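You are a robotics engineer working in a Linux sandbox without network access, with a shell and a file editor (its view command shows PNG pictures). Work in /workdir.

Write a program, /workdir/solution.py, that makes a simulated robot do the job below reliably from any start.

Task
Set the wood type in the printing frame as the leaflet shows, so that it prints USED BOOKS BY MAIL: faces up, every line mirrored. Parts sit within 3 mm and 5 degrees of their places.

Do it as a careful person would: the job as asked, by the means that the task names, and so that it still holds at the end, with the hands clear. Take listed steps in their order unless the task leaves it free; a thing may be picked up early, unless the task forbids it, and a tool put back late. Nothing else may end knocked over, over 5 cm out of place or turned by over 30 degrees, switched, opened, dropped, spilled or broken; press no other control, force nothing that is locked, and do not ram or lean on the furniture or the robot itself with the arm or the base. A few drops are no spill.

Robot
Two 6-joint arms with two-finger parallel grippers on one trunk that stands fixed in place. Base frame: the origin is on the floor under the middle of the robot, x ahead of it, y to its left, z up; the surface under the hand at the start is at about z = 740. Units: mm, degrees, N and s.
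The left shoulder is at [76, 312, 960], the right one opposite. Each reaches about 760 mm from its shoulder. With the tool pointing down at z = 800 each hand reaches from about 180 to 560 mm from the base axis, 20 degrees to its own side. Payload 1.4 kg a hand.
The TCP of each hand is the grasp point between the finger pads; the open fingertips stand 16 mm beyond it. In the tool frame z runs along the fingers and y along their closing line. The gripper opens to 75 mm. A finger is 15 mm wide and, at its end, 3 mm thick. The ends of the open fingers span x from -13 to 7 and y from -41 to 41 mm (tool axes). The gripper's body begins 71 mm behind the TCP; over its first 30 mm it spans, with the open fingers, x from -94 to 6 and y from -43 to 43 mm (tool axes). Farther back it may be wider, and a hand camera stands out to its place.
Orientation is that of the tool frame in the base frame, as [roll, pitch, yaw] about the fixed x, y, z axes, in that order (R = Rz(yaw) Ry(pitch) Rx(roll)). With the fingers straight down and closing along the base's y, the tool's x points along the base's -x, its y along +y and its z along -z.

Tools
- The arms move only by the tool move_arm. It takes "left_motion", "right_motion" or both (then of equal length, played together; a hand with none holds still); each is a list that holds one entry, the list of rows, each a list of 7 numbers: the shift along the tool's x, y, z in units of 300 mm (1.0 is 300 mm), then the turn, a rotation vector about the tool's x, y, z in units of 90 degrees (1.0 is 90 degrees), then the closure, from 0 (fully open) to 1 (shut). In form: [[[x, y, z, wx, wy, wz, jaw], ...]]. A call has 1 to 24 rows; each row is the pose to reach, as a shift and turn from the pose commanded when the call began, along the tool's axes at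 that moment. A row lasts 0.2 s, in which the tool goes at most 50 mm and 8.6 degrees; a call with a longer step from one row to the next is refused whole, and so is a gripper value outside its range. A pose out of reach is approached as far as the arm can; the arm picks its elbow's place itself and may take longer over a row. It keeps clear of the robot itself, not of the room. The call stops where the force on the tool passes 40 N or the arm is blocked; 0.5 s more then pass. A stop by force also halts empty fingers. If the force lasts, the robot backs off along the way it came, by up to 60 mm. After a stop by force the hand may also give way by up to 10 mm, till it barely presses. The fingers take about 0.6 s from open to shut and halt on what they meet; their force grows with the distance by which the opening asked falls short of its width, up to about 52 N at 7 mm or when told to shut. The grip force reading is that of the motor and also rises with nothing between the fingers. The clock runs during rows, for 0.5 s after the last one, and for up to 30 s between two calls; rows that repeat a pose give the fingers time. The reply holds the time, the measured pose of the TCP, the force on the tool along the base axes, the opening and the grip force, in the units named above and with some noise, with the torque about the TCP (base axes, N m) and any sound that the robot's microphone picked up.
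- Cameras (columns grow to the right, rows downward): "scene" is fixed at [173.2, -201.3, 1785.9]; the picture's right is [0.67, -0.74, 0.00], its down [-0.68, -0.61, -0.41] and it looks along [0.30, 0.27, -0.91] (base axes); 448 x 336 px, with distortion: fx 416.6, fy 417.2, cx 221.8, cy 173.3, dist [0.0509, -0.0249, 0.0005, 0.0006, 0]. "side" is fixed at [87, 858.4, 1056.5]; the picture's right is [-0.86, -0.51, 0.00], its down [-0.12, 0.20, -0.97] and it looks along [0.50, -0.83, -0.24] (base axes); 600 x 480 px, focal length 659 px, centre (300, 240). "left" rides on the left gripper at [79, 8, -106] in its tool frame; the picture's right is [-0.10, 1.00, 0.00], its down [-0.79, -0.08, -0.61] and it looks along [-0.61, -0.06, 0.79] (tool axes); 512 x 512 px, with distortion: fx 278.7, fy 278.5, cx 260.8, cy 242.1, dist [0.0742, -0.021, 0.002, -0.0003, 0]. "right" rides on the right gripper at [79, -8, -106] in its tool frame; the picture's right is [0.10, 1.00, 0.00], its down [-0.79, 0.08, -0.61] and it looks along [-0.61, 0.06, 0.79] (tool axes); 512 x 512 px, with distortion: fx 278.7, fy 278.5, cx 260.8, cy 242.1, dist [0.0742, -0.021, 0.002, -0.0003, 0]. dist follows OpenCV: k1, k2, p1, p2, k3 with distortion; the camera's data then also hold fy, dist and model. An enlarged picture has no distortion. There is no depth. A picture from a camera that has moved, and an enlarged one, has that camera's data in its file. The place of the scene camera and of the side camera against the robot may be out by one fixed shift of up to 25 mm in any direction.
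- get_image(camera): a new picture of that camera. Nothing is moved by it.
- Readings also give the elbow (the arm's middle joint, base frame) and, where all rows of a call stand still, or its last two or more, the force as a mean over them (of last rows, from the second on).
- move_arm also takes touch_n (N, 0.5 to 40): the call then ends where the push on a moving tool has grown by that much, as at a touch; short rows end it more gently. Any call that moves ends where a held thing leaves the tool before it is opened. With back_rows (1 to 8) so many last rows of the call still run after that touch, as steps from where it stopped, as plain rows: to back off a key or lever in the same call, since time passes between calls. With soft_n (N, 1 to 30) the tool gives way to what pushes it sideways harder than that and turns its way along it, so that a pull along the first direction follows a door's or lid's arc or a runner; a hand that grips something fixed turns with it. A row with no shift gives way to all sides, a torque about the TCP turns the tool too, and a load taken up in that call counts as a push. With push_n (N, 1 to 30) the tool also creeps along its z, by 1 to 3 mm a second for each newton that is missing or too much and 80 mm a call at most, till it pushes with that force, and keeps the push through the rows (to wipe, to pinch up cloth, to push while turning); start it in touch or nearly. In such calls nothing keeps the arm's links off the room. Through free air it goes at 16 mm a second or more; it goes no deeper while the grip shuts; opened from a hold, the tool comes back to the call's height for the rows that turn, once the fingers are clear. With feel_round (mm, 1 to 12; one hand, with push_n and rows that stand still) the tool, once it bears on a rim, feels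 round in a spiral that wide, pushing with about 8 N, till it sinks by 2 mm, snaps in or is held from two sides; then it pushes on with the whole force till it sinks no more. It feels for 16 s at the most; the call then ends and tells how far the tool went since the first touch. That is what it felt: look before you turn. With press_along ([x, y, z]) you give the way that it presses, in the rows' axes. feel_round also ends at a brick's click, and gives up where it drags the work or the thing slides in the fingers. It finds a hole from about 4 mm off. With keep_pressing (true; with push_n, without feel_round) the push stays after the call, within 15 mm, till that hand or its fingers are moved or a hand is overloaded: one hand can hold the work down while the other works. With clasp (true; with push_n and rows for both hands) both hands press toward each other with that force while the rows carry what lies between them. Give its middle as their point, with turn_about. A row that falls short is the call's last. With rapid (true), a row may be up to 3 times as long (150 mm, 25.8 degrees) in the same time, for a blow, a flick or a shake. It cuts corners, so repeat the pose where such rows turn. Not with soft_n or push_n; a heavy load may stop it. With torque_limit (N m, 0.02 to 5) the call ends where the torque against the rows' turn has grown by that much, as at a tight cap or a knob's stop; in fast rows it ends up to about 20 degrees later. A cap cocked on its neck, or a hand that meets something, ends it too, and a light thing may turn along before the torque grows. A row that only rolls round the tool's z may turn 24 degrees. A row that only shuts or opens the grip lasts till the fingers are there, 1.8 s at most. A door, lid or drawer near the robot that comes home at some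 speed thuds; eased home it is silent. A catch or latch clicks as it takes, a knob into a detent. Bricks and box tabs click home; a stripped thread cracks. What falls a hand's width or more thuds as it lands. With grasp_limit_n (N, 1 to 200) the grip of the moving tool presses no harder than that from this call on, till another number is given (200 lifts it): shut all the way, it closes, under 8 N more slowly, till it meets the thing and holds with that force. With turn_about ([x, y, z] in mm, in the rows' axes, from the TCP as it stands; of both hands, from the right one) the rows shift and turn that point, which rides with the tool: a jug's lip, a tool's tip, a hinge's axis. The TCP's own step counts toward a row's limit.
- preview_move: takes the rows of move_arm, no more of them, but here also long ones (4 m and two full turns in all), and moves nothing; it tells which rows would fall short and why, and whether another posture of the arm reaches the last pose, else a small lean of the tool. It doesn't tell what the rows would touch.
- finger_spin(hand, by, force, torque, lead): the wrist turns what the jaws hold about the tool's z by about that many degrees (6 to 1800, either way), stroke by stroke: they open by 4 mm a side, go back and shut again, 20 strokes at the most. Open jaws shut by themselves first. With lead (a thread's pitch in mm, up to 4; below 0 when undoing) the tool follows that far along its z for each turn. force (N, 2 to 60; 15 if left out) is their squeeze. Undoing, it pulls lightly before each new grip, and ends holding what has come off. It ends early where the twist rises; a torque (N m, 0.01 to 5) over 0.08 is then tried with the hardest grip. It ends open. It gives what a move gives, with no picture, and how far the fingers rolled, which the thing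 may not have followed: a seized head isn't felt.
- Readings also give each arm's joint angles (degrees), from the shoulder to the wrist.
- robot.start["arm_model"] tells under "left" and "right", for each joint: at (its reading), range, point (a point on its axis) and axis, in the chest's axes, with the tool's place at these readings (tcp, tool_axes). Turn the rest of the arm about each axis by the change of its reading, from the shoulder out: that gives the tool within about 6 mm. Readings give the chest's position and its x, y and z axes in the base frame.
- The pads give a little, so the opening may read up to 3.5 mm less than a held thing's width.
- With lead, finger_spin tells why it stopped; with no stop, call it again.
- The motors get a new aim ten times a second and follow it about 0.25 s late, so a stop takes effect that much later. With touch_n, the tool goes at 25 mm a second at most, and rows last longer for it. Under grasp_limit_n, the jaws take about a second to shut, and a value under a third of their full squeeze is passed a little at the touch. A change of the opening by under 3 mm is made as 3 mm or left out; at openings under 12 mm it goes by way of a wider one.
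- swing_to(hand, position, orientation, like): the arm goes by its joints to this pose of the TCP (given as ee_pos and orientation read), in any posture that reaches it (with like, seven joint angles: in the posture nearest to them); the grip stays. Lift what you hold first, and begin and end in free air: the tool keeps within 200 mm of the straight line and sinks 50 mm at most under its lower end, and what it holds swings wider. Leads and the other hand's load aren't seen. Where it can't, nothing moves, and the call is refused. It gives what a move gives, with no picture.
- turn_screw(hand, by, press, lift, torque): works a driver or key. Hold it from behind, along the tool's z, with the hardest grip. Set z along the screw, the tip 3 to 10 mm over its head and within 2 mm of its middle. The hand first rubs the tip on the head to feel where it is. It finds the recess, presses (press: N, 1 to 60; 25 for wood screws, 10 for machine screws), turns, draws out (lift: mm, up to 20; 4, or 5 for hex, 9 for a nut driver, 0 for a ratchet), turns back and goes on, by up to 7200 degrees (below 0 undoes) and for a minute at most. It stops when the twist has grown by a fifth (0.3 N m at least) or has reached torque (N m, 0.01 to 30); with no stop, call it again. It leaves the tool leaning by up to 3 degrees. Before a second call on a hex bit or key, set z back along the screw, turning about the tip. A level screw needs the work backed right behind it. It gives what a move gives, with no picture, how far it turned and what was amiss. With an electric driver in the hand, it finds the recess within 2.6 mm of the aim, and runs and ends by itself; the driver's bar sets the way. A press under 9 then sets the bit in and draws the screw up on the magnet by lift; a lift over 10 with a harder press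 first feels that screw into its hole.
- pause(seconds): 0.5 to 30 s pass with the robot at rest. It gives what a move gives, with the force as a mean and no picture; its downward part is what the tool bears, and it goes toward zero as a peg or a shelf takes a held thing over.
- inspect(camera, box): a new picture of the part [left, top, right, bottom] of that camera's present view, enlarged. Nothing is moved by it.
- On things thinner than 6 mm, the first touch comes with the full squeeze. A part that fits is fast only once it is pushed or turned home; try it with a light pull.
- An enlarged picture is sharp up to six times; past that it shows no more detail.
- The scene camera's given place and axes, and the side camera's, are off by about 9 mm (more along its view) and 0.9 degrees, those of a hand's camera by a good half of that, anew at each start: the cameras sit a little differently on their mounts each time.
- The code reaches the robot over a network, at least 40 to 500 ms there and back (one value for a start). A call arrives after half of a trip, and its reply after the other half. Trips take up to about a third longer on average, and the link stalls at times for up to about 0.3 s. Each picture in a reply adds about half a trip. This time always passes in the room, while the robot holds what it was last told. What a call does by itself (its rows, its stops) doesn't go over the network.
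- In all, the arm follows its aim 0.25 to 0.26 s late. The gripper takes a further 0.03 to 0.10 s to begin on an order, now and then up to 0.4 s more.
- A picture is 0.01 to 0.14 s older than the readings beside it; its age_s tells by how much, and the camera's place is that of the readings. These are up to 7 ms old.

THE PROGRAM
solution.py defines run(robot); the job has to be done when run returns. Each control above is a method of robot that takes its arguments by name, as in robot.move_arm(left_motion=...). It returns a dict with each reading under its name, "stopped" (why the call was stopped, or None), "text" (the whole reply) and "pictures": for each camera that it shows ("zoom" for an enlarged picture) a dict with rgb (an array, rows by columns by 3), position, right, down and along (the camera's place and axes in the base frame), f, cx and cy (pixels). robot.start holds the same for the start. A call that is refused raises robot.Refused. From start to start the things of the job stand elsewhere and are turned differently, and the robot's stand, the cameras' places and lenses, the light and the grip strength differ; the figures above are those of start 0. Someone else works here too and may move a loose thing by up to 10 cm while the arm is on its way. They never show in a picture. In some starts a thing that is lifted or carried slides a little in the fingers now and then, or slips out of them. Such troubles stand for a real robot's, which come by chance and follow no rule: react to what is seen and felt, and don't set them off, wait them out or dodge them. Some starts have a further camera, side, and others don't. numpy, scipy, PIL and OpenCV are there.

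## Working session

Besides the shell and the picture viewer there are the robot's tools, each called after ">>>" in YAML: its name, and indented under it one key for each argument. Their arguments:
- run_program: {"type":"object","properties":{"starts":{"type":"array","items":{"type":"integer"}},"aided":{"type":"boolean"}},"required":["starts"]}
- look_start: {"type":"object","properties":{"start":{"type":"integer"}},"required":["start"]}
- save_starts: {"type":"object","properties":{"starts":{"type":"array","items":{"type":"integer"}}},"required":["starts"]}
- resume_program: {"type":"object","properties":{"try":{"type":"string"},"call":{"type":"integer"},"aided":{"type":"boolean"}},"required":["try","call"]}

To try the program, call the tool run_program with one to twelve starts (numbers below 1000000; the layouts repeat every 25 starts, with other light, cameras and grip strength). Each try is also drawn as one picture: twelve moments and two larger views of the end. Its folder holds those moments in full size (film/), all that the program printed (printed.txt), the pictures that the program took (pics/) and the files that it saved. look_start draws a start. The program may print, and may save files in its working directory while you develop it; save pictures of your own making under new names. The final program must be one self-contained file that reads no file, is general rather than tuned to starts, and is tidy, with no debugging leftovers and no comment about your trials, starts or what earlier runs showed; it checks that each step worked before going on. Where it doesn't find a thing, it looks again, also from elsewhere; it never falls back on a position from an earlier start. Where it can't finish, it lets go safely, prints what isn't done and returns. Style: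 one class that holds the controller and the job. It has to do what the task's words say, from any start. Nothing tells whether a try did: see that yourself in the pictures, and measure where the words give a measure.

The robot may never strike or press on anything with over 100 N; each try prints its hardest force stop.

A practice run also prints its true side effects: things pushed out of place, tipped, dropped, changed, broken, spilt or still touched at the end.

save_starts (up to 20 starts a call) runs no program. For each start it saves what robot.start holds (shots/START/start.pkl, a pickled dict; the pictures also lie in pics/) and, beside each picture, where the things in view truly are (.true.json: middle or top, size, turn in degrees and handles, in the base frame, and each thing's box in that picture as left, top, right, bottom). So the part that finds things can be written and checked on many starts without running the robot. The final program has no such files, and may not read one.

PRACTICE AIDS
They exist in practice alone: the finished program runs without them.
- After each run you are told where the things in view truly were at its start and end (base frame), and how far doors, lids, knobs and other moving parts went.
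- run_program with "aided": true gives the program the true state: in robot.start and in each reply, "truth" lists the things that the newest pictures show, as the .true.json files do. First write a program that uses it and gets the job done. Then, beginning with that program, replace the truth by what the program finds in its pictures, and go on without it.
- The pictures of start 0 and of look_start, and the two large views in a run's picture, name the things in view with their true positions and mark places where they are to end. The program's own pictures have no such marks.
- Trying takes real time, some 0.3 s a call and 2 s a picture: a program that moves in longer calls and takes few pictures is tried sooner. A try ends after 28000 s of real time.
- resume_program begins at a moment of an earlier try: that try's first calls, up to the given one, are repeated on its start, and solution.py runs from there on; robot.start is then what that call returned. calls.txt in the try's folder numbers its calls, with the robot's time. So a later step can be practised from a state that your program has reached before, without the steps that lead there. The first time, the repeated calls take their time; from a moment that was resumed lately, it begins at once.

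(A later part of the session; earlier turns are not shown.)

```bash
cd /workdir && cat src/d_blocks.py
```

```text
    # ------------------------------------------------------------ finding the blocks

    def obstacles(self, but=None):
        return [self.frame, *without(self.loose, but)]

    def known_blocks(self):
        filled = [slot for slot in self.slots if slot.seat is not None]
        return self.loose + [NS(shape=slot.shape, T=self.frame.T @ slot.seat) for slot in filled]

    def missing(self):
        """The shapes of the blocks that are neither set nor known to lie anywhere."""
        wanted = [slot.shape for slot in self.slots if slot.seat is None]
        for block in self.loose:
            wanted = without(wanted, block.shape)
        return wanted

    def on_frame(self, point, margin):
        return (np.abs(apply(inv(self.frame.T), point)[:2]) < np.array([97, 91]) + margin).all()

    def unknown_wood(self, view, centre, half):
        for known in self.known_blocks():
            blank_block(view, known)
        return sorted((point for point in wood_patches(view, centre, half)
                       if point[0] > BEAM_FRONT - 30 and not self.on_frame(point, 0)
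                       and min(norm((point - arm.chain.points[0])[:2]) for arm in self.arms.values()) < 680),
                      key=lambda point: point[0] + abs(point[1]) / 3)

    def admit(self, block):
        """Add a block to the loose ones, unless one is known at its place. One in its slot is to be pressed."""
        if not block.shape.glyph and block.T[2, 2] < 0:
            block.T = block.T @ pose(about("x", 180), [0, 0, BODY_H])
        if block.shape.letter in SYMMETRIC and block.T[:3, 1] @ self.frame.T[:3, 1] < 0:
            block.T = block.T @ pose(about("z", 180))
        if any(norm(middle(block) - middle(known)) < 12 for known in self.known_blocks()):
            return
        for slot in self.due():
            miss = offset(self.frame.T @ shift(slot.x + 4, slot.y, FLOOR), block.T)
            if slot.shape is block.shape and slot.presses < 2 and (np.abs(miss) < [10, 5, 8, 10, 10, 5]).all():
                return self.note_seat(slot, np.array([miss[0] + 4, 0, 4, 0, 0, 0]))
        self.loose.append(block)

    def identify(self, view, point, least, blank):
        """Note the block that stands face up at point, if it is one of those missing and fits at least that well."""
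        options = [(shape, about("z", yaw)) for shape in distinct(self.missing()) for yaw in range(0, 360, 9)
                   if shape.glyph or blank]
        found = options and recognise(view, point + [0, 0, 2], 20, options, self.obstacles())
        if found and found.score > least and in_full_view(view, found):
            self.admit(found)

    def scan(self, name, centre, half, least, blank):
        """Identify the blocks that a camera shows within half of centre. Gives the places of the wood that is left.

        Any block that has tipped over looks much like the blank, which is therefore only sought if blank is true.
        """
        patches = self.unknown_wood(self.look(name, centre, half), centre, half) if self.missing() else []
        while patches and self.missing():
            group = [point for point in patches if norm(point - patches[0]) < 118]
            aim = (np.min(group, 0) + np.max(group, 0)) / 2
            view = self.look(name, aim + [0, 0, BODY_H], 95)
            tried = []
            for _ in range(14):
                fresh = [point for point in self.unknown_wood(view, aim, 95) if norm(point - aim) < 80
                         and all(norm(point - other) > 8 for other in tried)]
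                if not fresh:
                    break
                tried.append(fresh[0])
                self.identify(view, fresh[0], least, blank)
            patches = [point for point in patches[1:] if norm(point - aim) > 65]
        return self.unknown_wood(self.look(name, centre, half), centre, half) if self.missing() else []

    def side_views(self, arm, centre):
        """Up to four poses from which the hand's camera sees centre from different sides."""
        postures = self.viewpoints(arm, centre, (230,), (30, 12))
        options = [(T, (apply(T, arm.eye[:3, 3]) - centre) / 230) for T in postures]
        options = [(T, way) for T, way in options if way[2] > .72]
        chosen = set(most_unlike(np.array([way for _, way in options]), 4)) if options else ()
        return sorted((options[k][0] for k in chosen), key=lambda T: inverse(arm.chain, T)[5])

    def examine(self, point):
        """Look at a place from several sides, and note the missing block that lies there, however it leans."""
        centre = np.r_[point[:2], self.table + 26]
        arm = self.arms["left" if centre[1] > 0 else "right"]
        postures = self.side_views(arm, centre)
        if len(postures) < 2 or abs(centre[1]) > CLUTTER_Y:
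            return
        self.grip(arm, 75)
        views = []
        for T in postures:
            self.travel(arm, T, 100)
            view = self.look(arm.name, centre, 75)
            for block in self.loose:
                blank_block(view, block)
            view.bodies = [fit(view, self.frame.shape, self.frame.T, [4, 4, 3, .5, .5, 1], 6)]
            views.append(view)
        found = recognise_leaning(views, centre, 25, distinct(self.missing()))
        if found:
            self.admit(found)

    def rummage(self, points, examined):
        """Examine places that are not accounted for, as long as a block is missing."""
        for point in points:
            known = examined + [middle(block) for block in self.loose]
            if self.missing() and all(norm((point - other)[:2]) > 22 for other in known):
                examined.append(point)
                self.examine(point)

    def still_there(self, block):
        view = self.look("scene", middle(block), 60)
        found = fit(view, block.shape, block.T, [5, 5, 3, 1, 1, 5], 4, self.obstacles(block))
        return found.score > .65 and norm(middle(found) - middle(block)) < 10

    def survey(self):
        """Find all loose blocks: where they lay, from above, on the frame, with the hands, then less strictly."""
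        table_middle, untouched, examined = np.array([TABLE_X, 0, self.table]), not self.homes, []
        self.park()
        self.find_spots(self.look("scene", table_middle, 420))
        self.loose = [block for block in self.loose if self.still_there(block)]
        left_over = self.scan("scene", table_middle, 600, .78, untouched)
        if self.missing() and not untouched:
            view = self.look("scene", self.frame.T[:3, 3], 160)
            for block in self.loose:
                blank_block(view, block)
            frame = fit(view, self.frame.shape, self.frame.T, [4, 4, 3, 1, 1, 1], 5)
            self.rummage(left_over + odd_points(view, frame, self.searched), examined)
        for arm, (x, y) in product(self.arms.values(), ((330, 60), (560, 80), (590, 290), (560, 450), (330, 300))):
            centre = np.array([x, y * arm.side, self.table])
            if self.missing() and self.face(arm, centre, (330, 270)):
                left_over += self.scan(arm.name, centre, 190, .72, untouched)
        self.rummage(left_over, examined)
        self.searched += examined
        self.park()
        self.scan("scene", table_middle, 600, .6, True)
        self.homes = self.homes or [middle(block) for block in self.loose]

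    def find_spots(self, view):
        """List places to put a block down, with how uneven the table looks there."""
        self.spots = []
        for x, y in product(range(230, 520, 47), range(-282, 283, 47)):
            place = np.array([x, y, self.table])
            image, valid = rectify(view, place, 38, 3)
            colours = chroma(cv2.blur(image, (3, 3))).reshape(-1, 2)
            self.spots.append(NS(place=place, doubt=12 * colours.std(0).sum() + 3 * (not valid.all())))

    def sight(self, arm, block):
        """Measure anew where a loose block lies. False if it is turned otherwise than was thought."""
        foot = np.r_[middle(block)[:2], apply(block.T, block.shape.corners)[:, 2].min()]
        view, others = self.look(arm.name, middle(block), 60), self.obstacles(block)
        best = fit(view, block.shape, block.T, [4, 4, 3, 3, 3, 3], 4, others)
        for end in (0,) if block.shape.letter in SYMMETRIC or tilt_of(block.T) > 60 else (0, 180):
            options = [(block.shape, about("z", turn) @ block.T[:3, :3] @ about("z", end)) for turn in (-8, 0, 8)]
            found = recognise(view, foot, 18, options, others)
            if found and found.score > best.score + (.04 if end else -.04):
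                best = found
        if best.score < .6:
            self.loose = without(self.loose, block)
            raise RuntimeError(f"the {block.shape.name} block is no longer where it lay")
        turned, block.T = norm(offset(block.T, best.T)[3:]), best.T
        if tilt_of(block.T) < 4:
            block.T = pose(about("z", yaw_of(block.T)), block.T[:3, 3])
        return turned < 15

    # ------------------------------------------------------------ planning

    def grip_key(self, shape, arm, hold):
        return shape.name, arm.name, *np.round(hold[1, :3])

    def table_cost(self, arm, T):
        """How hard it is for the hand to come down to T."""
        return 2 * self.strain(arm, T, shift(0, 0, HOVER) @ T)

    def grips(self, block, deepest):
        """The ways in which a hand can take a block, with its fingertips at most deepest under its top.

        The fingers shut square to two of its faces, or else level across a block that leans.
        """
        size, slopes = np.array([block.shape.width, block.shape.depth, BODY_H]), np.abs(block.T[2, :3])
        closings = [(axis, False) for axis in range(3) if slopes[axis] < .6]
        closings += [(axis, True) for axis in range(2) if .1 < slopes[axis] < .4]
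        others, ways = self.obstacles(block), []
        for (axis, level), sign, tilt in product(closings, (1, -1), (0, 10, -10, 20, -20, 28, -28, 36)):
            stance = righted(block, axis) if level else block.T
            y = sign * stance[:3, axis]
            x = np.cross(y, [0, 0, 1]) / norm(y[:2])
            width = TYPE_H if axis == 2 and block.shape.glyph else size[axis] + 8 * level * slopes[axis]
            base = pose(np.c_[x, y, np.cross(x, y)], apply(stance, [0, 0, (width if axis == 2 else BODY_H) / 2]))
            up = base[:3, 2] @ stance[:3, :3]
            top = (size / 2 / np.maximum(np.abs(up), 1e-6)).min()
            peak = apply(inv(base) @ stance, np.sign(up) * size / 2 + [0, 0, BODY_H / 2]) * (np.abs(up).max() < .97)
            spots = [(0, top)] + [(peak[0] / 2, (top + peak[2]) / 2)] * bool(peak.any())
            direct = axis == 1 and not level and abs(tilt) <= 20 and tilt_of(block.T) < 14
            for (along, height), bite, slack in product(spots, (min(deepest, 2 * top - 5), 9, 6.5), (8, 5, 3)):
                T = base @ pinch_pose(downward(0, tilt), [along, 0], height - bite)
                if not self.clash(T, width + 2 * slack, others):
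                    hold = inv(T) @ block.T
                    cost = abs(tilt) / 8 + (8 - slack) / 3 + (bite < 9) + 2 * (bool(along) + level) + 5 * slopes[axis]
                    for arm in self.arms.values():
                        effort = self.table_cost(arm, T) + self.bad_grips[self.grip_key(block.shape, arm, hold)]
                        ways.append(NS(arm=arm, hold=hold, width=width, slack=slack, cost=cost + effort, direct=direct))
                    break
        return sorted((way for way in ways if way.cost < np.inf), key=lambda way: way.cost)

    def hooked(self, slot, side, x, inside, z, tilt):
        """A block's pose in the frame: tilted toward one long wall of its row, its low edge inside of it and at z."""
        edge = slot.y + side * ((slot.shape.depth + PLAY) / 2 - inside)
        return shift(x, edge, z) @ pose(about("x", -side * tilt)) @ shift(0, -side * slot.shape.depth / 2, 0)

    def slot_strain(self, arm, hold, slot, side):
        stages = (FLOOR, 0), (RIM, HOOK_TILT), (TRANSIT, HOOK_TILT)
        seats = [self.hooked(slot, side, slot.x, 0, z, tilt) for z, tilt in stages]
        return self.strain(arm, *(self.frame.T @ T @ inv(hold) for T in seats))

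    def slot_cost(self, arm, hold, slot):
        return 3 * min(self.slot_strain(arm, hold, slot, side) for side in (-1, 1))

    def slot_grips(self, slot):
        """The best grips with which a hand can set a block into slot."""
        ways = []
        for arm, yaw, tilt in product(self.arms.values(), (0, 180), (0, 10, -10, 20, -20)):
            hold = inv(pinch_pose(downward(yaw, tilt), [0, 0], BODY_H - BITE))
            failures = self.bad_grips[self.grip_key(slot.shape, arm, hold)]
            ways.append(NS(arm=arm, hold=hold, cost=abs(tilt) / 8 + self.slot_cost(arm, hold, slot) + failures))
        return sorted((way for way in ways if way.cost < np.inf), key=lambda way: way.cost)[:6]

    def resting_poses(self, block, hold):
        """Poses of a held block on the free spots of the table, as upright as the hand's tilt allows."""
        tilt = min(range(-28, 37), key=lambda tilt: tilt_of(pose(downward(0, tilt)) @ hold) + abs(tilt) / 50)
        askew = tilt_of(pose(downward(0, tilt)) @ hold)
        points = np.vstack([apply(hold, block.shape.corners), finger_points(0, 1)])
        others = [middle(b) for b in self.loose if b is not block]
        for spot in self.spots:
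            if not self.on_frame(spot.place, 52) and all(norm(spot.place - other) > 75 for other in others):
                cost = spot.doubt + askew / 3 + 6 * any(norm(spot.place - home) < 105 for home in self.homes)
                cost += 2 * sum(norm(spot.place - bad) < 60 for bad in self.bad_spots)
                for yaw in range(0, 360, 30):
                    R = downward(yaw, tilt)
                    place = spot.place - np.r_[(R @ hold[:3, 3])[:2], (points @ R.T)[:, 2].min()]
                    yield NS(T=pose(R, place) @ hold, cost=cost)

    def best_rest(self, block, way, slot):
        """Where to put a block down that is held this way, so that it can best be taken up for slot."""
        onward = self.slot_grips(slot) if slot else []
        best = NS(T=None, cost=np.inf)
        rests = list(self.resting_poses(block, way.hold))
        for rest in rests:
            rest.cost += (norm(rest.T[:2, 3] - block.T[:2, 3]) + norm(rest.T[:2, 3] - self.frame.T[:2, 3])) / 400
        for rest in sorted(rests, key=lambda rest: rest.cost):
            if rest.cost > best.cost:
                break
            rest.cost += self.table_cost(way.arm, rest.T @ inv(way.hold))
            if rest.cost < best.cost and onward and tilt_of(rest.T) < 30:
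                rest.cost += min(12, *(then.cost + self.table_cost(then.arm, self.on_table(rest.T) @ inv(then.hold))
                                       + .3 * (then.arm is not way.arm) for then in onward))
            best = min(best, rest, key=lambda option: option.cost)
        return best
< truncated lines 256-359 >
...-------------------------------------------------- setting the type

    def see_row(self, arm, spot, radius=90):
        """A close picture of a slot or another spot on the frame, and the frame as it shows there."""
        view = self.look(arm.name, apply(self.frame.T, [spot.x, spot.y, RIM]), radius)
        held = [NS(shape=arm.block.shape, T=self.hand(arm) @ arm.hold)] if arm.block else []
        starts = [(0, 0, 5), (0, 0, 2), (4, 0, 4), (-4, 0, 4), (0, 4, 4), (0, -4, 4)]
        guesses = [(self.frame.T @ self.frame.drift, 1.5)]
        guesses += [(self.frame.T @ shift(x, y, 0), reach) for x, y, reach in starts]
        found = best_fit(view, self.frame.shape, guesses, [4, 4, 3, .5, .5, 1], held)
        if found.score < .42 or norm(found.T[:3, 3] - self.frame.T[:3, 3]) > 13:
            raise RuntimeError("the frame is no longer where it stood")
        self.frame.drift = shift(*offset(self.frame.T, found.T)[:3])
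        return view, found.T

    def see_held(self, arm, slot):
        """The frame's pose, the held block's pose in it, and whether the block shows there."""
        view, frame = self.see_row(arm, slot)
        shown = self.measure_hold(arm, view, [NS(shape=self.frame.shape, T=frame)])
        return frame, inv(frame) @ self.hand(arm) @ arm.hold, shown

    def align(self, arm, slot, seat, tolerance):
        """Look and correct till the held block is at seat in the frame. Gives the frame's pose."""
        for _ in range(6):
            frame, block, shown = self.see_held(arm, slot)
            if not shown:
                raise RuntimeError(f"the {slot.shape.name} block is not seen between the fingers")
            if (np.abs(offset(seat, block)) < tolerance).all():
                return frame
            goal = frame @ seat @ inv(arm.hold)
            if not self.reaches(arm, goal):
                break
            self.move(arm, [goal], .9, 10)
        raise RuntimeError(f"the {slot.shape.name} block cannot be brought over its slot")

    def room(self, slot):
        """From where to where along the row there is room for a slot's block."""
        before = [s.seat[0, 3] + s.shape.width / 2 for s in slot.row[:slot.index] if s.seat is not None]
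        after = [s.seat[0, 3] - s.shape.width / 2 for s in slot.row[slot.index + 1:] if s.seat is not None]
        return max([-HALF_ROW, *before]), min([HALF_ROW, *after])

    def insert(self, arm, slot):
        """Hook the block's low edge behind a long wall, swing it level, sink it and slide it up to its neighbour."""
        start, end = self.room(slot)
        clear, pushed = start + 3.5 + slot.shape.width / 2, slot.x - 4.5
        x = pushed if end - clear - slot.shape.width / 2 < 3 else clear
        if x == pushed and slot.index == 0:
            x = clear = (start + end) / 2
        sides = sorted((-1, 1), key=lambda side: self.slot_strain(arm, arm.hold, slot, side))
        sides = [side for side in sides if self.slot_strain(arm, arm.hold, slot, side) < np.inf]
        for side in (sides * 4)[:4]:
            high, low = (self.hooked(slot, side, clear, 3, z, HOOK_TILT) for z in (TRANSIT - 2, RIM + 3))
            self.travel(arm, self.frame.T @ high @ inv(arm.hold), 2)
            frame = self.align(arm, slot, high, [2.5, 4, 4, 3, 3, 3])
            self.move(arm, [frame @ low @ inv(arm.hold)], .9, 10)
            frame = self.align(arm, slot, low, [1.5, 1.2, 1.2, 1.5, 1.2, .7])
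            bite = apply(inv(arm.hold), finger_points(arm.width, 1))[:, 2].min()
            depth = max(FLOOR + .5, RIM - bite)
            if depth > RIM - 6:
                raise RuntimeError(f"the {slot.shape.name} block sits too deep between the fingers")
            steps = [(3, RIM + 3, HOOK_TILT), (3, RIM - 2.5, HOOK_TILT), (-4, RIM - 2.5, HOOK_TILT),
                     (-4, RIM - 4, 0), (-3, depth, 0)]
            path = [frame @ self.hooked(slot, side, x, *step) @ inv(arm.hold) for step in steps for _ in range(2)]
            slot.tried, slot.presses = True, 0
            self.drive(arm, path, 5, free=False)
            frame, block, _ = self.see_held(arm, slot)
            if apply(block, slot.shape.corners[::2])[:, 2].max() < RIM - 3:
                snug = pushed if slot.shape.width > 20 else max(pushed, clear - 4.5)     # a narrow block tips easily
                heights = [max(depth, block[2, 3]) + .7] * 2 + [depth]
                self.drive(arm, [frame @ shift(snug, slot.y, z) @ inv(arm.hold) for z in heights], 4, free=False)
                self.release(arm, 4.5)
                return self.confirm_seat(arm, slot)
            self.rise(arm)
        raise RuntimeError(f"the {slot.shape.name} block does not go into its slot")

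    def press(self, slot):
        """Press a block that stands proud home with the fingertips."""
        ways = self.slot_grips(slot)
        if not ways:
            raise RuntimeError(f"the {slot.shape.name} block is out of reach")
        arm, touch = ways[0].arm, slot.seat @ shift(0, 0, BITE + TYPE_H - BODY_H) @ inv(ways[0].hold)
        slot.presses += 1
        self.grip(arm, slot.shape.depth - 14)
        self.travel(arm, shift(0, 0, 24) @ self.frame.T @ touch, 3)
        touch = self.see_row(arm, slot)[1] @ touch
        self.move(arm, [shift(0, 0, 12) @ touch], 1.5, 12)
        for depth in range(4, 29, 6):
            self.drive(arm, [shift(0, 0, -depth) @ touch], 8, free=False)
            if arm.force[2] > PRESS_N:
                break
        self.drive(arm, [shift(0, 0, 3) @ touch], 10, free=False)
        self.grip(arm, slot.shape.depth + 9)
        self.rise(arm)
        self.confirm_seat(arm, slot)

    def seat_miss(self, view, frame, slot, least=.6):
        """How far (mm, degrees) a slot's block is off its place, or None if it is not seen in its slot.

        From one side a raised block looks much like a shifted one, so a raised one has to fit clearly better.
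        """
        others = [NS(shape=forme_shape(self.bare_frame, without(self.slots, slot)), T=frame)]
        place = frame @ shift(slot.x, slot.y, FLOOR)
        spare = self.room(slot)[1] - slot.x - slot.shape.width / 2
        starts = [place @ shift(gap, 0, 0) for gap in (1, 3.5, -1.5, 6, 8.5, 11, 13.5) if gap < spare + 3]
        found = best_fit(view, slot.shape, [(T, 2.5) for T in starts], [3, .6, .4, .7, .7, 2], others)
        if found.score < .9:
            starts = [nudge(T, [0, 0, rise, tilt, 0, 0])
                      for T in starts[:2] for rise, tilt in ((3, 0), (6, 0), (4, 4), (4, -4))]
            raised = best_fit(view, slot.shape, [(T, 2.5) for T in starts], [3, .6, 2, 2, 2, 2], others)
            found = raised if raised.score > found.score + .1 else found
        miss = offset(place, found.T)
        inside = (np.abs(miss - [5.5, 0, 3, 0, 0, 0]) < [9, 2, 5.2, 10, 10, 3]).all()
        return miss if inside and found.score > least and found.score + face_match(view, found, others) > 1.28 else None

    def note_seat(self, slot, miss):
        """Note that a slot is empty (None), or by how much its block is off its place."""
        slot.seat, slot.proud = None, False
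        if miss is not None:
            gap = max(0, miss[0])
            slot.seat = shift(slot.x + gap, slot.y, FLOOR)
            slot.proud = rise_of(slot.shape, miss) > PROUD[min(slot.presses, 2)]
            for other in slot.row:
                if all(each.seat is not None for each in slot.row):
                    other.seat[0, 3] = other.x + ROW_PLAY / 2
                elif other.seat is not None and other.index < slot.index:
                    other.seat[0, 3] = min(other.seat[0, 3], other.x + gap)
        self.frame.shape = forme_shape(self.bare_frame, self.slots)

    def confirm_seat(self, arm, slot):
        self.note_seat(slot, self.seat_miss(*self.see_row(arm, slot), slot))
        if slot.seat is None:
            self.look_into(slot)
        if slot.seat is None:
            raise RuntimeError(f"the {slot.shape.name} block is not seen to sit in its slot")

    def look_into(self, slot):
        """Check a slot with the hands' cameras, from a second side if its block does not show flat on the floor."""
        place, miss = apply(self.frame.T, [slot.x, slot.y, RIM]), None
        for arm in self.nearest_arms(place):
            if rise_of(slot.shape, miss) > PROUD[0] and self.face(arm, place, (220, 260)):
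                seen = self.seat_miss(*self.see_row(arm, slot), slot)
                miss = min(miss, seen, key=lambda each: rise_of(slot.shape, each))
        self.note_seat(slot, miss)

    def proofread(self):
        """Check all slots from above, and from close by those that do not look as expected."""
        self.park()
        view = self.look("scene", self.frame.T[:3, 3], 145)
        found = self.spot_frame(view, self.frame.T[:3, 3], 15, [yaw_of(self.frame.T)])
        for slot in self.slots:
            miss = self.seat_miss(view, found.T, slot, .8) if found else None
            if slot.seat is None:
                expected = miss is None and not slot.tried
            else:
                expected = miss is not None and abs(slot.x + miss[0] - slot.seat[0, 3]) < 2
            if not expected:
                self.look_into(slot)
        self.shaken = False

    def unseat(self, slot):
        """Count a slot's block among the loose ones again, so that it is taken out."""
        self.loose.append(NS(shape=slot.shape, T=self.frame.T @ slot.seat))
        self.note_seat(slot, None)

    # ------------------------------------------------------------ the job

    def due(self):
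        return [slot for slot in self.slots if slot.seat is None or slot.proud]

    def strays(self):
        """The loose blocks that lie on the frame or right beside it, the highest first."""
        blocks = [block for block in self.loose if self.on_frame(middle(block), 25)]
        return sorted(blocks, key=lambda block: -middle(block)[2])

    def advance(self, slot):
        """Make the next move toward filling slot: clear the way, regrip its block, set it or press it home."""
        if slot.proud and slot.presses < 2:
            return self.press(slot)
        if self.room(slot)[1] - slot.x < slot.shape.width / 2 + 1 or slot.proud:
            self.unseat(next(s for s in slot.row[slot.index:] if s.seat is not None))
        strays = self.strays()
        blocks = strays[:1] or [block for block in self.loose if block.shape is slot.shape]
        if not blocks:
            raise RuntimeError(f"the {slot.shape.name} block is not to be seen")
        moves = [(block, self.plan(block, slot if block.shape is slot.shape and len(strays) < 2 else None))
                 for block in blocks]
        block, move = min(moves, key=lambda option: option[1].cost)
        for neighbour in without(self.loose, block):
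            if move.way is None and norm(middle(neighbour) - middle(block)) < 70:
                move = self.plan(neighbour, None)
                block = neighbour if move.way else block
        if move.way is None:
            self.loose = without(self.loose, block)
            raise RuntimeError(f"the {block.shape.name} block cannot be gripped")
        key = self.grip_key(block.shape, move.way.arm, move.way.hold)
        self.bad_grips[key] += 1
        if self.pick(block, move.way):
            if move.rest is None:
                self.insert(move.way.arm, slot)
            else:
                self.put_down(move.way.arm, move.rest)
            self.bad_grips[key] -= 1

    def free_hands(self):
        """Lift the hands off the work and put down what they hold."""
        for arm in self.arms.values():
            if self.holding(arm):
                self.rise(arm)
                arm.block.T = self.hand(arm) @ arm.hold
                rest = self.best_rest(arm.block, NS(arm=arm, hold=arm.hold), None)
                if rest.T is None:
                    raise RuntimeError(f"there is no place to put the {arm.block.shape.name} block down")
                self.put_down(arm, rest.T)
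            elif not arm.parked:
                arm.block = None
                self.grip(arm, max(arm.opening + 6, 24))
                self.rise(arm)

    def take_stock(self):
        """Get ready, at the start or after a mishap: free the hands, then see how everything stands."""
        self.free_hands()
        for arm in self.arms.values():
            if len(arm.tips) < 2:
                self.see_fingertips(arm)
        self.find_frame()
        if not self.frame_places:
            self.study_frame(6)
        if len(self.frame_places) < 2:
            self.fetch_frame()
            self.study_frame(4)
        elif not all(self.slot_grips(slot) for slot in self.due()):
            self.fetch_frame()
        for slot in self.due()[:1]:
            if slot.tried:
                self.look_into(slot)
        self.survey()
        if self.missing():
            self.loose = []
            self.proofread()
            self.survey()

    def set_type(self):
        """Fill the slots in their order, put the frame back and check every block from close by."""
        for _ in range(120):
            if self.shaken and not self.strays():
                self.proofread()
            elif self.due():
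                self.advance(self.due()[0])
                self.shaken |= not self.due()
            elif self.returns and norm(self.way_home()) > 20:
                self.unchecked = list(self.slots)
                self.draw_frame(self.way_home())
                self.returns -= 1
            elif self.unchecked:
                self.look_into(self.unchecked[0])
                del self.unchecked[0]
            else:
                return self.park()
        raise RuntimeError("the work is not getting on")

    def work(self):
        """Do the job. After a mishap, take stock and go on, unless there are too many without a block being set."""
        mishaps = Counter()
        while mishaps[len(self.due())] < PATIENCE and sum(mishaps.values()) < MISHAPS:
            try:
                self.take_stock()
                self.set_type()
                print(f"The type is set, and the frame stands {norm(self.way_home()):.0f} mm from where it stood.")
                return
            except Exception as mishap:
                print(f"Taking stock again: {mishap}.")
                mishaps[len(self.due())] += 1
                self.shaken = True
        self.give_up()

    def give_up(self):
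        """Let go, clear the hands and tell what is left undone."""
        try:
            self.free_hands()
            self.park()
        except Exception as mishap:
            print(f"The hands are not clear: {mishap}.")
        if self.due():
            print("Not set:", ", ".join(slot.shape.name for slot in self.due()))
        else:
            print("The type is set, but has not all been checked.")
        if norm(self.way_home()) > 20:
            print("The frame is not back in its place.")


def run(robot):
    Typesetter(robot).work()
```

```bash
cd /workdir && sed -n 254,362p src/d_blocks.py
```

```text
            best = min(best, rest, key=lambda option: option.cost)
        return best

    def plan(self, block, slot):
        """The grip for a block's next move, and where it is put down if it cannot go straight into slot."""
        best = NS(cost=np.inf, way=None, rest=None)
        for way in self.grips(block, BITE) if slot else ():
            cost = way.cost + self.slot_cost(way.arm, way.hold, slot) if way.direct else np.inf
            if cost < best.cost:
                best = NS(cost=cost, way=way, rest=None)
        for way in self.grips(block, BITE + 4) if best.cost > 3 else ():
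            if way.cost + 3 < best.cost:
                rest = self.best_rest(block, way, slot)
                if way.cost + 3 + rest.cost < best.cost:
                    best = NS(cost=way.cost + 3 + rest.cost, way=way, rest=rest.T)
        return best

    # ------------------------------------------------------------ handling the blocks

    def lower(self, arm, goal):
        """Sink to goal, unless something is in the way."""
        self.drive(arm, [goal @ shift(0, 0, -14), goal], 12, free=False)
        if self.hand(arm)[2, 3] - goal[2, 3] > 5:
            raise RuntimeError(f"something is under the {arm.name} hand")

    def rise(self, arm):
        self.drive(arm, [self.lifted(arm, shift(0, 0, 3) @ self.hand(arm))], 14)

    def holding(self, arm):
        return arm.block is not None and abs(arm.opening + 1 - arm.width) < 3.5

    def release(self, arm, slack):
        self.grip(arm, arm.width + 2 * slack)
        arm.block = None
        self.rise(arm)

    def measure_hold(self, arm, view, others):
        """Measure how the block sits between the fingers; it may have slid or swung. False if it does not show."""
        if not self.holding(arm):
            raise RuntimeError(f"the {arm.block.shape.name} block has slipped from the fingers")
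        across = np.abs(arm.hold[1, :3]) > .7
        sigma = np.r_[np.where(across, 1.5, 4), np.where(across, 6, 1.5)]
        hand = self.hand(arm)
        guesses = [(hand @ arm.hold, 1)]
        for slide, swing in product((0, 4, -4, 8, 12), (0, 12, -12)):
            swung = shift(0, 0, 12) @ pose(about("y", swing)) @ shift(0, 0, -12)
            guesses.append((shift(0, 0, -slide) @ hand @ swung @ arm.hold, 3.5))
        best = best_fit(view, arm.block.shape, guesses, sigma, others, held=True)
        if best.score > .5:
            arm.hold, arm.block.T = inv(hand) @ best.T, best.T
        return best.score > .5

    def pick(self, block, way):
        """Take a block up. False if the close look calls for another plan."""
        arm = way.arm
        self.grip(arm, way.width + 2 * way.slack)
        self.travel(arm, shift(0, 0, HOVER) @ block.T @ inv(way.hold), 3)
        for _ in range(5):
            if not self.sight(arm, block):
                return False
            goal = block.T @ inv(way.hold)
            if not self.reaches(arm, goal) and self.grips(block, BITE):
                return False
            miss = offset(shift(0, 0, HOVER) @ goal, self.hand(arm))
            if norm(miss[:2]) < 1 + way.slack / 5 and abs(miss[2]) < 6 and norm(miss[3:]) < 2.5:
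                break
            self.move(arm, [shift(0, 0, HOVER) @ goal], 1.2)
        if self.clash(goal, way.width + 2 * way.slack, self.obstacles(block)) > 4:
            return False
        self.lower(arm, goal)
        self.move(arm, [goal], 1.5, 12)
        self.grip(arm, 0, GRIP_N)
        arm.block, arm.width, arm.hold = block, way.width, way.hold
        self.loose = without(self.loose, block)
        if not self.holding(arm):
            raise RuntimeError(f"the fingers missed the {block.shape.name} block")
        self.searched = []
        self.rise(arm)
        return True

    def put_down(self, arm, target):
        """Put the held block on the table at target."""
        block, planned = arm.block, arm.hold
        self.travel(arm, shift(0, 0, HOVER) @ target @ inv(planned), 3)
        self.measure_hold(arm, self.look(arm.name, apply(self.hand(arm), [0, 0, 15]), 50), [])
        goal = target @ inv(arm.hold)
        if tilt_of(target) > 4 or not self.reaches(arm, goal):
            goal = target @ inv(planned)
        lowest = apply(goal, np.vstack([apply(arm.hold, block.shape.corners), finger_points(arm.width, 1)]))[:, 2].min()
        goal = shift(0, 0, self.table - lowest) @ goal
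        for height in (5, 1.5, -1.5):
            self.drive(arm, [shift(0, 0, height) @ goal], 12, free=False)
            if arm.force[2] > 3.5:
                break
        if self.hand(arm)[2, 3] - goal[2, 3] > 11:
            self.bad_spots.append(target[:3, 3])
            raise RuntimeError(f"something is under the {block.shape.name} block")
        block.T = self.hand(arm) @ arm.hold
        self.release(arm, 8)
        if tilt_of(block.T) < 15:
            block.T = self.on_table(block.T)
            self.loose.append(block)
        else:
            self.examine(middle(block))

    # ------------------------------------------------------------ setting the type

    def see_row(self, arm, spot, radius=90):
        """A close picture of a slot or another spot on the frame, and the frame as it shows there."""
```

```bash
cd /workdir && cat src/c_job.py
```

```text
# ---------------------------------------------------------------- the controller and the job

TABLE_X = 430.0                     # how far ahead the middle of the searched area lies
WORK_X, WORK_Y = 372.0, 60.0        # how far ahead, and at most aside, the frame's slots are all in reach
TRANSIT, ARCH = 46.0, 25.0          # height over the table at which things are carried, and how much more at speed
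HOVER = 31.0                        # height over a grip from which the hand looks at it
BITE = 11.0                         # how far the fingertips reach down a block that is to be set
GRIP_N, PRESS_N = 20, 11
PROUD = 2.0, 2.6, 5.0               # how high a set block may seem to stand after none, one and two presses
MISHAPS, PATIENCE = 30, 8           # how many mishaps are borne in all, and over one block
CLUTTER_Y = 430.0                   # how far aside the hands may come down for a close look
HOOK_TILT = 9.0


class Typesetter:
    """Looks with the cameras, moves the arms and sets the type. A failed step raises RuntimeError."""

    def __init__(self, robot):
        self.robot = robot
        start = robot.start
        chest = pose(Rotation.from_matrix(np.transpose(start["chest axes"])).as_matrix(), start["chest position"])
        self.lenses = {name: start["pictures"][name] for name in ("scene", "left", "right")}
        self.gains = {"scene": white_balance(self.lenses["scene"]["rgb"]), "left": np.ones(3), "right": np.ones(3)}
        self.arms = {name: NS(name=name, side=side, chain=make_chain(start["arm_model"][name], chest),
                              flaws=np.zeros(12), mount=np.zeros(6), lead=np.zeros(6), jaw=0., tips=[],
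                              block=None, hold=None, width=0., parked=False, adrift=False)
                     for name, side in (("left", 1), ("right", -1))}
        self.take_readings(start)
        for arm in self.arms.values():
            arm.command = arm.read
            arm.eye = inv(arm.read) @ camera_pose(self.lenses[arm.name])
        self.table = TABLE
        self.scene_fix = np.eye(4)
        self.bare_frame = frame_shape()
        self.frame = NS(shape=self.bare_frame, T=None, drift=np.eye(4), home=None)
        self.sightings, self.frame_places, self.returns = [], [], 5
        self.shapes, self.slots = {}, []
        for y, depth, letters, widths in LINES:
            row = []
            for k, (letter, width) in enumerate(zip(letters, widths)):
                shape = self.shapes.setdefault((letter, depth), block_shape(letter, width, depth))
                row.append(NS(shape=shape, x=sum(widths[:k]) + width / 2 - HALF_ROW, y=y, row=row, index=k,
                              seat=None, tried=False, proud=False, presses=0))
            self.slots += row
        self.unchecked, self.shaken = list(self.slots), False
        self.loose, self.homes, self.spots, self.searched = [], [], [], []
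        self.bad_spots, self.bad_grips = [], Counter()

    # ------------------------------------------------------------ moving

    def take_readings(self, reply):
        for name, arm in self.arms.items():
            arm.read = pose(Rotation.from_euler("xyz", reply[name + "_orientation"], degrees=True).as_matrix(),
                            reply[name + "_ee_pos"])
            arm.q = np.radians(reply[name + "_joint angles"])[JOINTS]
            arm.opening, arm.force = reply[name + "_width"], np.array(reply[name + "_wrist_force"])

    def hand(self, arm):
        return true_pose(arm.chain, arm.flaws, arm.q, arm.read)

    def read_joints(self, arm, T):
        q = inverse(arm.chain, shift(*-arm.flaws[9:]) @ T)
        return q - joint_error(arm.chain, arm.flaws, q)

    def command_for(self, arm, T):
        """The pose to command so that the hand truly comes to T, or as near as a bent elbow allows."""
        inward = np.r_[(arm.chain.points[0] - T[:3, 3])[:2], 0]
        for _ in range(40):
            if min(inverse(arm.chain, T)[2], self.read_joints(arm, T)[2]) > ELBOW_LEAST:
                break
            T = shift(*inward / norm(inward)) @ T
        q = self.read_joints(arm, T)
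        T = inv(true_pose(arm.chain, arm.flaws, q, np.eye(4))) @ T
        return pose(rotation(np.radians(arm.lead[3:])) @ T[:3, :3], T[:3, 3] + arm.lead[:3])

    def strain(self, arm, *poses):
        """How near the poses bring the arm to the ends of its joints; infinite if one is out of reach."""
        worst = 0
        for T in poses:
            body = apply(T, HAND)
            if (body[:, 2] < np.where(body[:, 0] < BEAM_FRONT, BEAM_TOP, self.table + 36)).any():
                return np.inf
            q = np.array([inverse(arm.chain, T), self.read_joints(arm, T)])
            room = np.degrees(np.minimum(q - arm.chain.limits[:, 0], arm.chain.limits[:, 1] - q)).min(0) - JOINT_MARGIN
            if room.min() < 0:
                return np.inf
            worst = max(worst, np.clip(1 - room / [10, 10, 15, 10, 10, 12], 0, 1).sum())
        return worst

    def reaches(self, arm, *poses):
        return self.strain(arm, *poses) < np.inf

    def drive(self, arm, poses, step=35, free=True, **options):
        """Lead the hand through true poses. In free air, learn by how much the arm trails its command."""
        commands = [arm.command]
        for T in poses:
            last = commands[-1]
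            d = offset(last, self.command_for(arm, T))
            count = int(max(norm(d[:3]) / step, norm(d[3:]) / min(8, step / 2))) + 1
            commands += [nudge(last, d * (k + 1) / count) for k in range(count)]
        commands = commands[1:] + commands[-1:] * (3 if step > 20 else 1)
        for first in range(0, len(commands), 22):
            batch = commands[first:first + 22]
            rows = [[*(offset(arm.command, T) / [300, 300, 300, 90, 90, 90]).tolist(), arm.jaw] for T in batch]
            reply = self.robot.move_arm(**{arm.name + "_motion": [rows]}, **options)
            self.take_readings(reply)
            arm.command, arm.parked = batch[-1], False
            arm.adrift |= "short by" in reply["text"]
            if reply["stopped"]:
                arm.command = arm.read
                raise RuntimeError(f"the {arm.name} arm stopped: {reply['stopped']}")
        if free:
            if arm.adrift or norm(self.trail(arm)[:3]) > 20 + 4 * norm(arm.force):
                arm.command, arm.adrift = arm.read, False       # the robot has cut the command short
            arm.lead = self.trail(arm)

    def trail(self, arm):
        return np.r_[arm.command[:3, 3] - arm.read[:3, 3], turn_of(arm.command @ inv(arm.read))]

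    def move(self, arm, poses, tolerance, step=35):
        """Drive through free air, then correct till the hand is within tolerance (mm) of the last pose."""
        for _ in range(4):
            self.drive(arm, poses, step)
            miss = offset(poses[-1], self.hand(arm))
            if max(norm(miss[:3]), 2 * norm(miss[3:])) < tolerance:
                return
            if norm(arm.lead[:3]) > 35:
                break
            poses = poses[-1:]
        if norm(miss[:3]) > tolerance + 4:
            arm.lead = np.zeros(6)
            self.drive(arm, [self.hand(arm)])
            raise RuntimeError(f"the {arm.name} hand is held up")

    def lifted(self, arm, T, extra=0.0):
        """T, raised where needed so that the hand and its load pass over the type and the robot's beam."""
        points = np.vstack([finger_points(75, sign) for sign in (-1, 1)])
        if arm.block:
            points = np.vstack([points, apply(arm.hold, arm.block.shape.corners)])
        body = apply(T, HAND)
        over_type = self.table + TRANSIT + extra - apply(T, points)[:, 2].min()
        over_beam = BEAM_TOP - body[body[:, 0] < BEAM_FRONT, 2]
        return shift(0, 0, max(0, over_type, *over_beam)) @ T

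    def travel(self, arm, goal, tolerance=4):
        """Go up, across by the joints and down to goal, with the other arm out of the way."""
        self.park(but=arm)
        self.fly(arm, goal, tolerance)

    def fly(self, arm, goal, tolerance):
        """Go to goal in an arch: the faster the arm moves, the lower it may sag."""
        ends = [self.lifted(arm, T) for T in (self.hand(arm), goal)]
        q0, q1 = (inverse(arm.chain, T) for T in ends)
        d = offset(*ends)
        count = int(max(norm(d[:3]) / 25, norm(d[3:]) / 5, np.degrees(abs(q1 - q0).max()) / 4.7)) + 1
        between = [self.lifted(arm, forward(arm.chain, q0 + (q1 - q0) * np.sin(phase / 2) ** 2)[0],
                               min(ARCH, 3 * count) * np.sin(phase)) for phase in np.pi * np.arange(1, count) / count]
        self.move(arm, [ends[0], *between, ends[1], goal], tolerance, 45)

    def park(self, but=None):
        for arm in self.arms.values():
            if arm is not but and not arm.parked:
                self.fly(arm, pose(downward(0), [260, 400 * arm.side, self.table + 170]), 15)
                arm.parked = True

    def grip(self, arm, opening, force=200):
        arm.jaw = 1 - min(opening, 75) / 75
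        row = [0, 0, 0, 0, 0, 0, arm.jaw]
        self.take_readings(self.robot.move_arm(**{arm.name + "_motion": [[row]]}, grasp_limit_n=force))

    # ------------------------------------------------------------ looking

    def camera(self, name, picture=None):
        """The true pose of a camera, now or when it took the picture."""
        if name == "scene":
            return self.scene_fix @ camera_pose(picture or self.lenses[name])
        arm = self.arms[name]
        read = camera_pose(picture) if picture else arm.read @ arm.eye
        return nudge(true_pose(arm.chain, arm.flaws, arm.q, read), arm.mount)

    def look(self, name, centre, radius):
        """An enlarged picture of the ball about centre, with the camera's own hand blanked out."""
        lens = self.lenses[name]
        size = np.array(np.shape(lens["rgb"])[1::-1])
        x, y, z = apply(inv(self.camera(name)), centre)
        ring = np.array([[x, y]]) + radius * norm([x, y, z]) / max(z, 1) * np.array([[-1, 0], [1, 0], [0, -1], [0, 1]])
        ring = np.clip(ring / max(z, 1), -1, 1)
        ring *= 1 + lens["dist"][0] * (ring ** 2).sum(1, keepdims=True)
        ring = ring * lens["f"] + [lens["cx"], lens["cy"]]
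        extent = np.clip(np.ptp(ring, axis=0), size / 6, size)
        low = np.clip((ring.min(0) + ring.max(0) - extent) / 2, 0, size - extent)
        picture = self.robot.inspect(camera=name, box=np.r_[low, low + extent].astype(int).tolist())["pictures"]["zoom"]
        view = make_view(picture, self.camera(name, picture), self.gains[name])
        view.read = camera_pose(picture)
        if name in self.arms:
            arm = self.arms[name]
            for sign in (-1, 1):
                blank_out(view, apply(self.hand(arm), finger_points(arm.opening, sign, 1.5)))
            blank_out(view, apply(self.hand(arm), list(product((10, -94), (-90, 90), (-66, -80)))))
        return view

    def viewpoints(self, arm, target, distances, slants=(12,)):
        """Poses from which the hand's camera sees target, by slant off the fingers' way; the most upright first."""
        heading = np.degrees(np.arctan2(*(target - arm.chain.points[0])[1::-1]))
        found = []
        leans, sways, yaws = (0, 12, 24, 34), (0, -16, 16), (-20, 20, -60, 60, -100, 100)
        for lean, sway, yaw, distance, slant in product(leans, sways, yaws, distances, slants):
            R = about("z", heading) @ about("y", -lean) @ about("x", sway) @ downward(yaw)
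            T = pose(R, target - R @ (about("y", -slant) @ [0, 0, distance] + arm.eye[:3, 3]))
            if T[2, 3] > self.table + 100 and self.strain(arm, T) < .6:
                found.append(T)
        return found

    def face(self, arm, target, distances):
        """Bring the hand's camera to look at target. False if it cannot be reached."""
        options = self.viewpoints(arm, target, distances)
        if options:
            self.travel(arm, options[0], 10)
        return bool(options)

    def nearest_arms(self, point):
        """The arms: first one that is at work, or else the one on the side of point."""
        return sorted(self.arms.values(), key=lambda arm: (arm.parked, -arm.side * point[1]))

    def on_table(self, T):
        """T made level and put on the table."""
        return pose(about("z", yaw_of(T)), [T[0, 3], T[1, 3], self.table])

    def spot_frame(self, view, centre, half, yaws):
        """The frame as the picture shows it within half of centre, or None."""
        def settle(T, reaches):
            for reach in reaches:
                found = fit(view, self.frame.shape, T, [20, 20, 15, 3, 3, 8], reach)
                T = found.T
            return found

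        for T in match_frame(view, centre, half, yaws)[:5]:
            found = settle(T, (10, 3))
            if found.score > .5:
                along = [settle(found.T @ shift(slip, 0, 0), (5, 2)) for slip in (-14, 14)]
                found = max([found, *along], key=lambda body: body.score)
            if found.score > .65:
                return found
        return None

    def see_frame(self, name, radius, half, turns=(0,)):
        """Look for the frame within half of where it is thought to stand, turned by any of turns."""
        centre = self.frame.T[:3, 3]
        return self.spot_frame(self.look(name, centre, radius), centre, half, yaw_of(self.frame.T) + np.array(turns))

    def note_frame(self, T):
        """Note where the frame was seen. The calibrated place is kept while the frame has not moved."""
        T = self.on_table(T)
        kept = [place for place in self.frame_places[-1:] if (np.abs(offset(place, T)) < [4, 4, 1, 1, 1, 1]).all()]
        self.frame.T = kept[0] if kept else T

    def find_frame(self):
        """Search the table for the frame, from above and then with the hands."""
        self.park()
        centre = np.array([TABLE_X, 0, self.table])
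        for name in ("scene", *self.arms):
            if name in self.arms:
                self.face(self.arms[name], centre, (380, 320))
            found = self.spot_frame(self.look(name, centre, 300), centre, 240, range(0, 360, 6))
            if found:
                place = found.T[:3, 3]
                closer = self.spot_frame(self.look(name, place, 150), place, 15, [yaw_of(found.T)])
                return self.note_frame((closer or found).T)
        raise RuntimeError("the printing frame is not to be seen")

    # ------------------------------------------------------------ calibrating

    def see_fingertips(self, arm):
        """Picture the fingertips over bare table: they tell where the camera sits on the hand."""
        for x, y in ((280, 350), (240, 420), (230, 300)):
            self.travel(arm, pose(downward(0), [x, y * arm.side, self.table + 130]), 10)
            arm.tips = []
            for opening in (24, 60):
                self.grip(arm, opening)
                view = self.look(arm.name, apply(self.hand(arm), [5, 0, 15]), 52)
                view.T = arm.eye
                points = np.array([[5.5, sign * (arm.opening / 2 + 1.7), 15.5] for sign in (-1, 1)])
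                pixels = fingertips(view, project(view, points))
                if pixels is not None:
                    arm.tips.append(NS(f=view.f, c=view.c, points=points, pixels=pixels))
            solved = least_squares(lambda mount: self.mount_misses(arm, mount), np.zeros(6))
            if len(arm.tips) == 2 and solved.cost < 25:
                arm.mount = solved.x
                self.gains[arm.name] = white_balance(view.rgb)
                return
        arm.tips = []
        raise RuntimeError(f"the {arm.name} fingertips are not to be seen")

    def mount_misses(self, arm, mount):
        T = nudge(arm.eye, mount)
        return np.concatenate([mount / [6, 6, 8, .6, .6, .6]] + [
            ((project(NS(T=T, f=tip.f, c=tip.c), tip.points) - tip.pixels) / tip.f * 700).ravel() for tip in arm.tips])

    def calibrate(self):
        """Fit the arms' flaws, the cameras' mounts and the frame's places to all sightings of the frame.

        Sightings that disagree with the rest are dropped.
        """
        arms = list(self.arms.values())

        def unpack(x):
            return ({arm.name: np.split(x[18 * k:18 * k + 18], [12]) for k, arm in enumerate(arms)},
                    [pose(about("z", yaw), [px, py, x[36]]) for px, py, yaw in x[37:].reshape(-1, 3)])

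        def misses(x):
            values, places = unpack(x)
            out = [[(x[36] - TABLE) / 1], (x - guess)[37:] / 50]
            for arm in arms:
                flaws, mount = values[arm.name]
                ahead = pose(downward(0), [350, 290 * arm.side, 840])
                out += [flaws[:9] / [1, 1.5, 1.5, 3, 3, 3, 4, 4, 4], self.mount_misses(arm, mount),
                        (true_pose(arm.chain, flaws, inverse(arm.chain, ahead), ahead) - ahead)[:3, 3] / 4]
            for seen in self.sightings:
                flaws, mount = values[seen.name]
                camera = nudge(true_pose(self.arms[seen.name].chain, flaws, seen.q, seen.read), mount)
                out.append(seen.weight @ offset(places[seen.place], camera @ seen.frame))
            return np.concatenate(out)

        guess = x = np.concatenate([np.r_[arm.flaws, arm.mount] for arm in arms] + [[self.table]]
                                   + [[T[0, 3], T[1, 3], yaw_of(T)] for T in self.frame_places])
        while self.sightings:
            solved = least_squares(misses, x, max_nfev=4)
            x, errors = solved.x, norm(solved.fun[-6 * len(self.sightings):].reshape(-1, 6), axis=1)
            if errors.max() < 5:
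                break
            del self.sightings[errors.argmax()]
        values, self.frame_places = unpack(x)
        for arm in arms:
            arm.flaws, arm.mount = values[arm.name]
        self.table, self.frame.T = x[36], self.frame_places[-1]

    def sight_frame(self, arm):
        view = self.look(arm.name, self.frame.T[:3, 3], 175)
        found = self.spot_frame(view, self.frame.T[:3, 3], 70, yaw_of(self.frame.T) + np.arange(-16, 17, 4))
        if found:
            spread = 4 * inv(found.info) + np.diag(np.square([1, 1, .7, .2, .2, .25]))
            self.sightings.append(NS(name=arm.name, q=arm.q, read=view.read, frame=inv(view.T) @ found.T,
                                     weight=np.linalg.cholesky(inv(spread)).T, place=len(self.frame_places) - 1))
        return found

    def study_frame(self, count):
        """Look at the frame from count postures of each arm, as unlike as can be, and calibrate."""
        place = len(self.frame_places)
        self.frame_places.append(self.frame.T)
        for arm in self.arms.values():
            options = self.viewpoints(arm, self.frame.T[:3, 3], (270, 330))
            if not options:
                continue
            joints = np.array([inverse(arm.chain, T) for T in options]) * [1, 1, 1, 1, 1.5, .4]
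            for k in sorted(most_unlike(joints, count), key=lambda k: joints[k, 5]):
                self.travel(arm, options[k], 20)
                self.sight_frame(arm)
        self.calibrate()
        agreed = [seen.name for seen in self.sightings if seen.place == place]
        if any(agreed.count(name) < count - 1 for name in self.arms):
            self.sightings = [seen for seen in self.sightings if seen.place != place]
            del self.frame_places[place]
            raise RuntimeError("the views of the frame do not agree")
        self.align_scene()

    def align_scene(self):
        """Tie the scene camera to the arms by the frame that both see."""
        self.park()
        found = self.see_frame("scene", 190, 70)
        if found:
            self.scene_fix = self.frame.T @ inv(pose(about("z", yaw_of(found.T)), found.T[:3, 3])) @ self.scene_fix

    # ------------------------------------------------------------ bringing the frame within reach

    def clash(self, T, opening, bodies):
        """How many of a set of points on the fingers come within a millimetre of the table or the bodies."""
        sections = ((16, -7, 3.5), (11, -12, 5), (5, -18, 7), (-5, -28, 10), (-20, -43, 15))
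        points = apply(T, [(x, sign * (opening / 2 + y), z) for z, back, thick in sections
                           for x in np.linspace(back, 6, 6) for y in (0, thick) for sign in (-1, 1)])
        count = (points[:, 2] < self.table + 1).sum()
        for body in bodies:
            if norm(body.T[:2, 3] - T[:2, 3]) < 180:
                inside = apply(inv(body.T), points)[:, None]
                top = body.shape.high + [1, 1, 0] + np.outer(body.shape.stuff == WOOD, [0, 0, TYPE_H - BODY_H])
                count += ((inside > body.shape.low - 1) & (inside < top)).all(2).any(1).sum()
        return count

    def way_to_work(self):
        x, y = self.frame.T[:2, 3]
        return np.array([WORK_X - x, np.clip(y, -WORK_Y, WORK_Y) - y, 0])

    def way_home(self):
        """The way back to where the frame stood when it was first taken hold of."""
        return np.zeros(3) if self.frame.home is None else np.r_[(self.frame.home - self.frame.T)[:2, 3], 0]

    def frame_grip(self, route):
        """The grip on a wall, or on a block set in the frame, that best draws the frame along route."""
        F = self.frame.T
        way = F[:3, :3].T @ route / norm(route)
        handles = [(x, y, yaw, WALL) for x in np.linspace(-66, 66, 7) for y in (-84, 84) for yaw in (0, 180)]
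        handles += [(x, y, yaw, WALL) for x in (-90, 90) for y in (-58, -8, 0, 8, 58) for yaw in (-90, 90)]
        handles += [(*slot.seat[:2, 3], yaw, slot.shape.depth) for slot in self.slots for yaw in (0, 180)
                    if slot.seat is not None and slot.shape.width > 20]
        options = []
        for (x, y, yaw, width), tilt, share in product(handles, (0, -14, 14, -28, 28), (1, .85, .6)):
            height, slack, penalty = (FLOOR + 2, 9, 0) if width == WALL else (RIM + 1.2, 4.5, 40)
            key = "frame", round(x), round(y), yaw
            penalty += 40 * (x * way[0] + y * way[1] < 0) + 500 * (1 - share) + 25 * self.bad_grips[key]
            options.append(NS(cost=abs(x * way[1] - y * way[0]) + abs(tilt) + penalty, key=key, x=x, y=y,
                              T=F @ pinch_pose(downward(yaw, tilt), [x, y], height), route=share * route,
                              width=width, opening=width + 2 * slack))
        for grip, arm in product(sorted(options, key=lambda option: option.cost), self.arms.values()):
            if (self.reaches(arm, *(shift(*step) @ grip.T for step in [(0, 0, 0), (0, 0, 40), grip.route]))
                    and not self.clash(grip.T, grip.opening, self.obstacles())):
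                return arm, grip
        raise RuntimeError("the frame cannot be gripped")

    def drag(self, arm, goal, width):
        """Drag the frame in short steps without pressing it down. A block is lifted no more than just off its floor."""
        route = (goal - self.hand(arm))[:2, 3]
        for _ in range(50):
            here = self.hand(arm)[:3, 3]
            left, lift = (goal[:3, 3] - here)[:2], goal[2, 3] + 1 - here[2]
            stuck = norm(arm.force) > 34 or norm(arm.lead[:3]) > 125 or arm.adrift
            if left @ route < 7 * norm(route) or stuck or abs(arm.opening - width) > 6:
                return
            if width == WALL:
                lift = .7 * (arm.force[2] + 4)
            elif arm.force[2] > 2 and lift > -2:
                lift = .7 * arm.force[2]
            ahead = np.r_[left * min(1, 14 / norm(left)), np.clip(lift, -4, 7)]
            self.drive(arm, [pose(goal[:3, :3], here + ahead)], 10, free=False)
            arm.lead = self.trail(arm)

    def draw_frame(self, route):
        """Draw the frame over the table along route, and see where it has got to."""
        arm, grip = self.frame_grip(route)
        self.bad_grips[grip.key] += 1
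        self.grip(arm, grip.opening)
        self.travel(arm, shift(0, 0, 40) @ grip.T)
        T = shift(*(self.see_row(arm, grip, 130)[1] - self.frame.T)[:3, 3]) @ grip.T
        self.move(arm, [shift(0, 0, 20) @ T], 1.5)
        self.lower(arm, T)
        self.grip(arm, 0)
        lead, start = arm.lead, self.hand(arm)
        if self.frame.home is None:
            self.frame.home = self.frame.T
        try:
            self.drag(arm, shift(*grip.route) @ pose(T[:3, :3], start[:3, 3]), grip.width)
        finally:
            arm.lead = lead
            self.drive(arm, [shift(0, 0, (start - self.hand(arm))[2, 3] - 2) @ self.hand(arm)], 12, free=False)
            self.grip(arm, grip.opening)
        self.bad_grips[grip.key] -= norm((self.hand(arm) - start)[:2, 3]) > norm(grip.route) / 2
        self.frame.T = self.on_table(self.hand(arm) @ inv(start) @ self.frame.T)
        self.drive(arm, [shift(0, 0, 40) @ self.hand(arm)], 15)
        self.face(arm, self.frame.T[:3, 3], (300, 250))
        found = self.see_frame(arm.name, 260, 130, range(0, 360, 6))
        if found:
            self.note_frame(found.T)
        else:
            self.find_frame()

    def fetch_frame(self):
        for _ in range(5):
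            if norm(self.way_to_work()) < 18:
                return
            self.draw_frame(self.way_to_work())
        raise RuntimeError("the frame does not come within reach")
```

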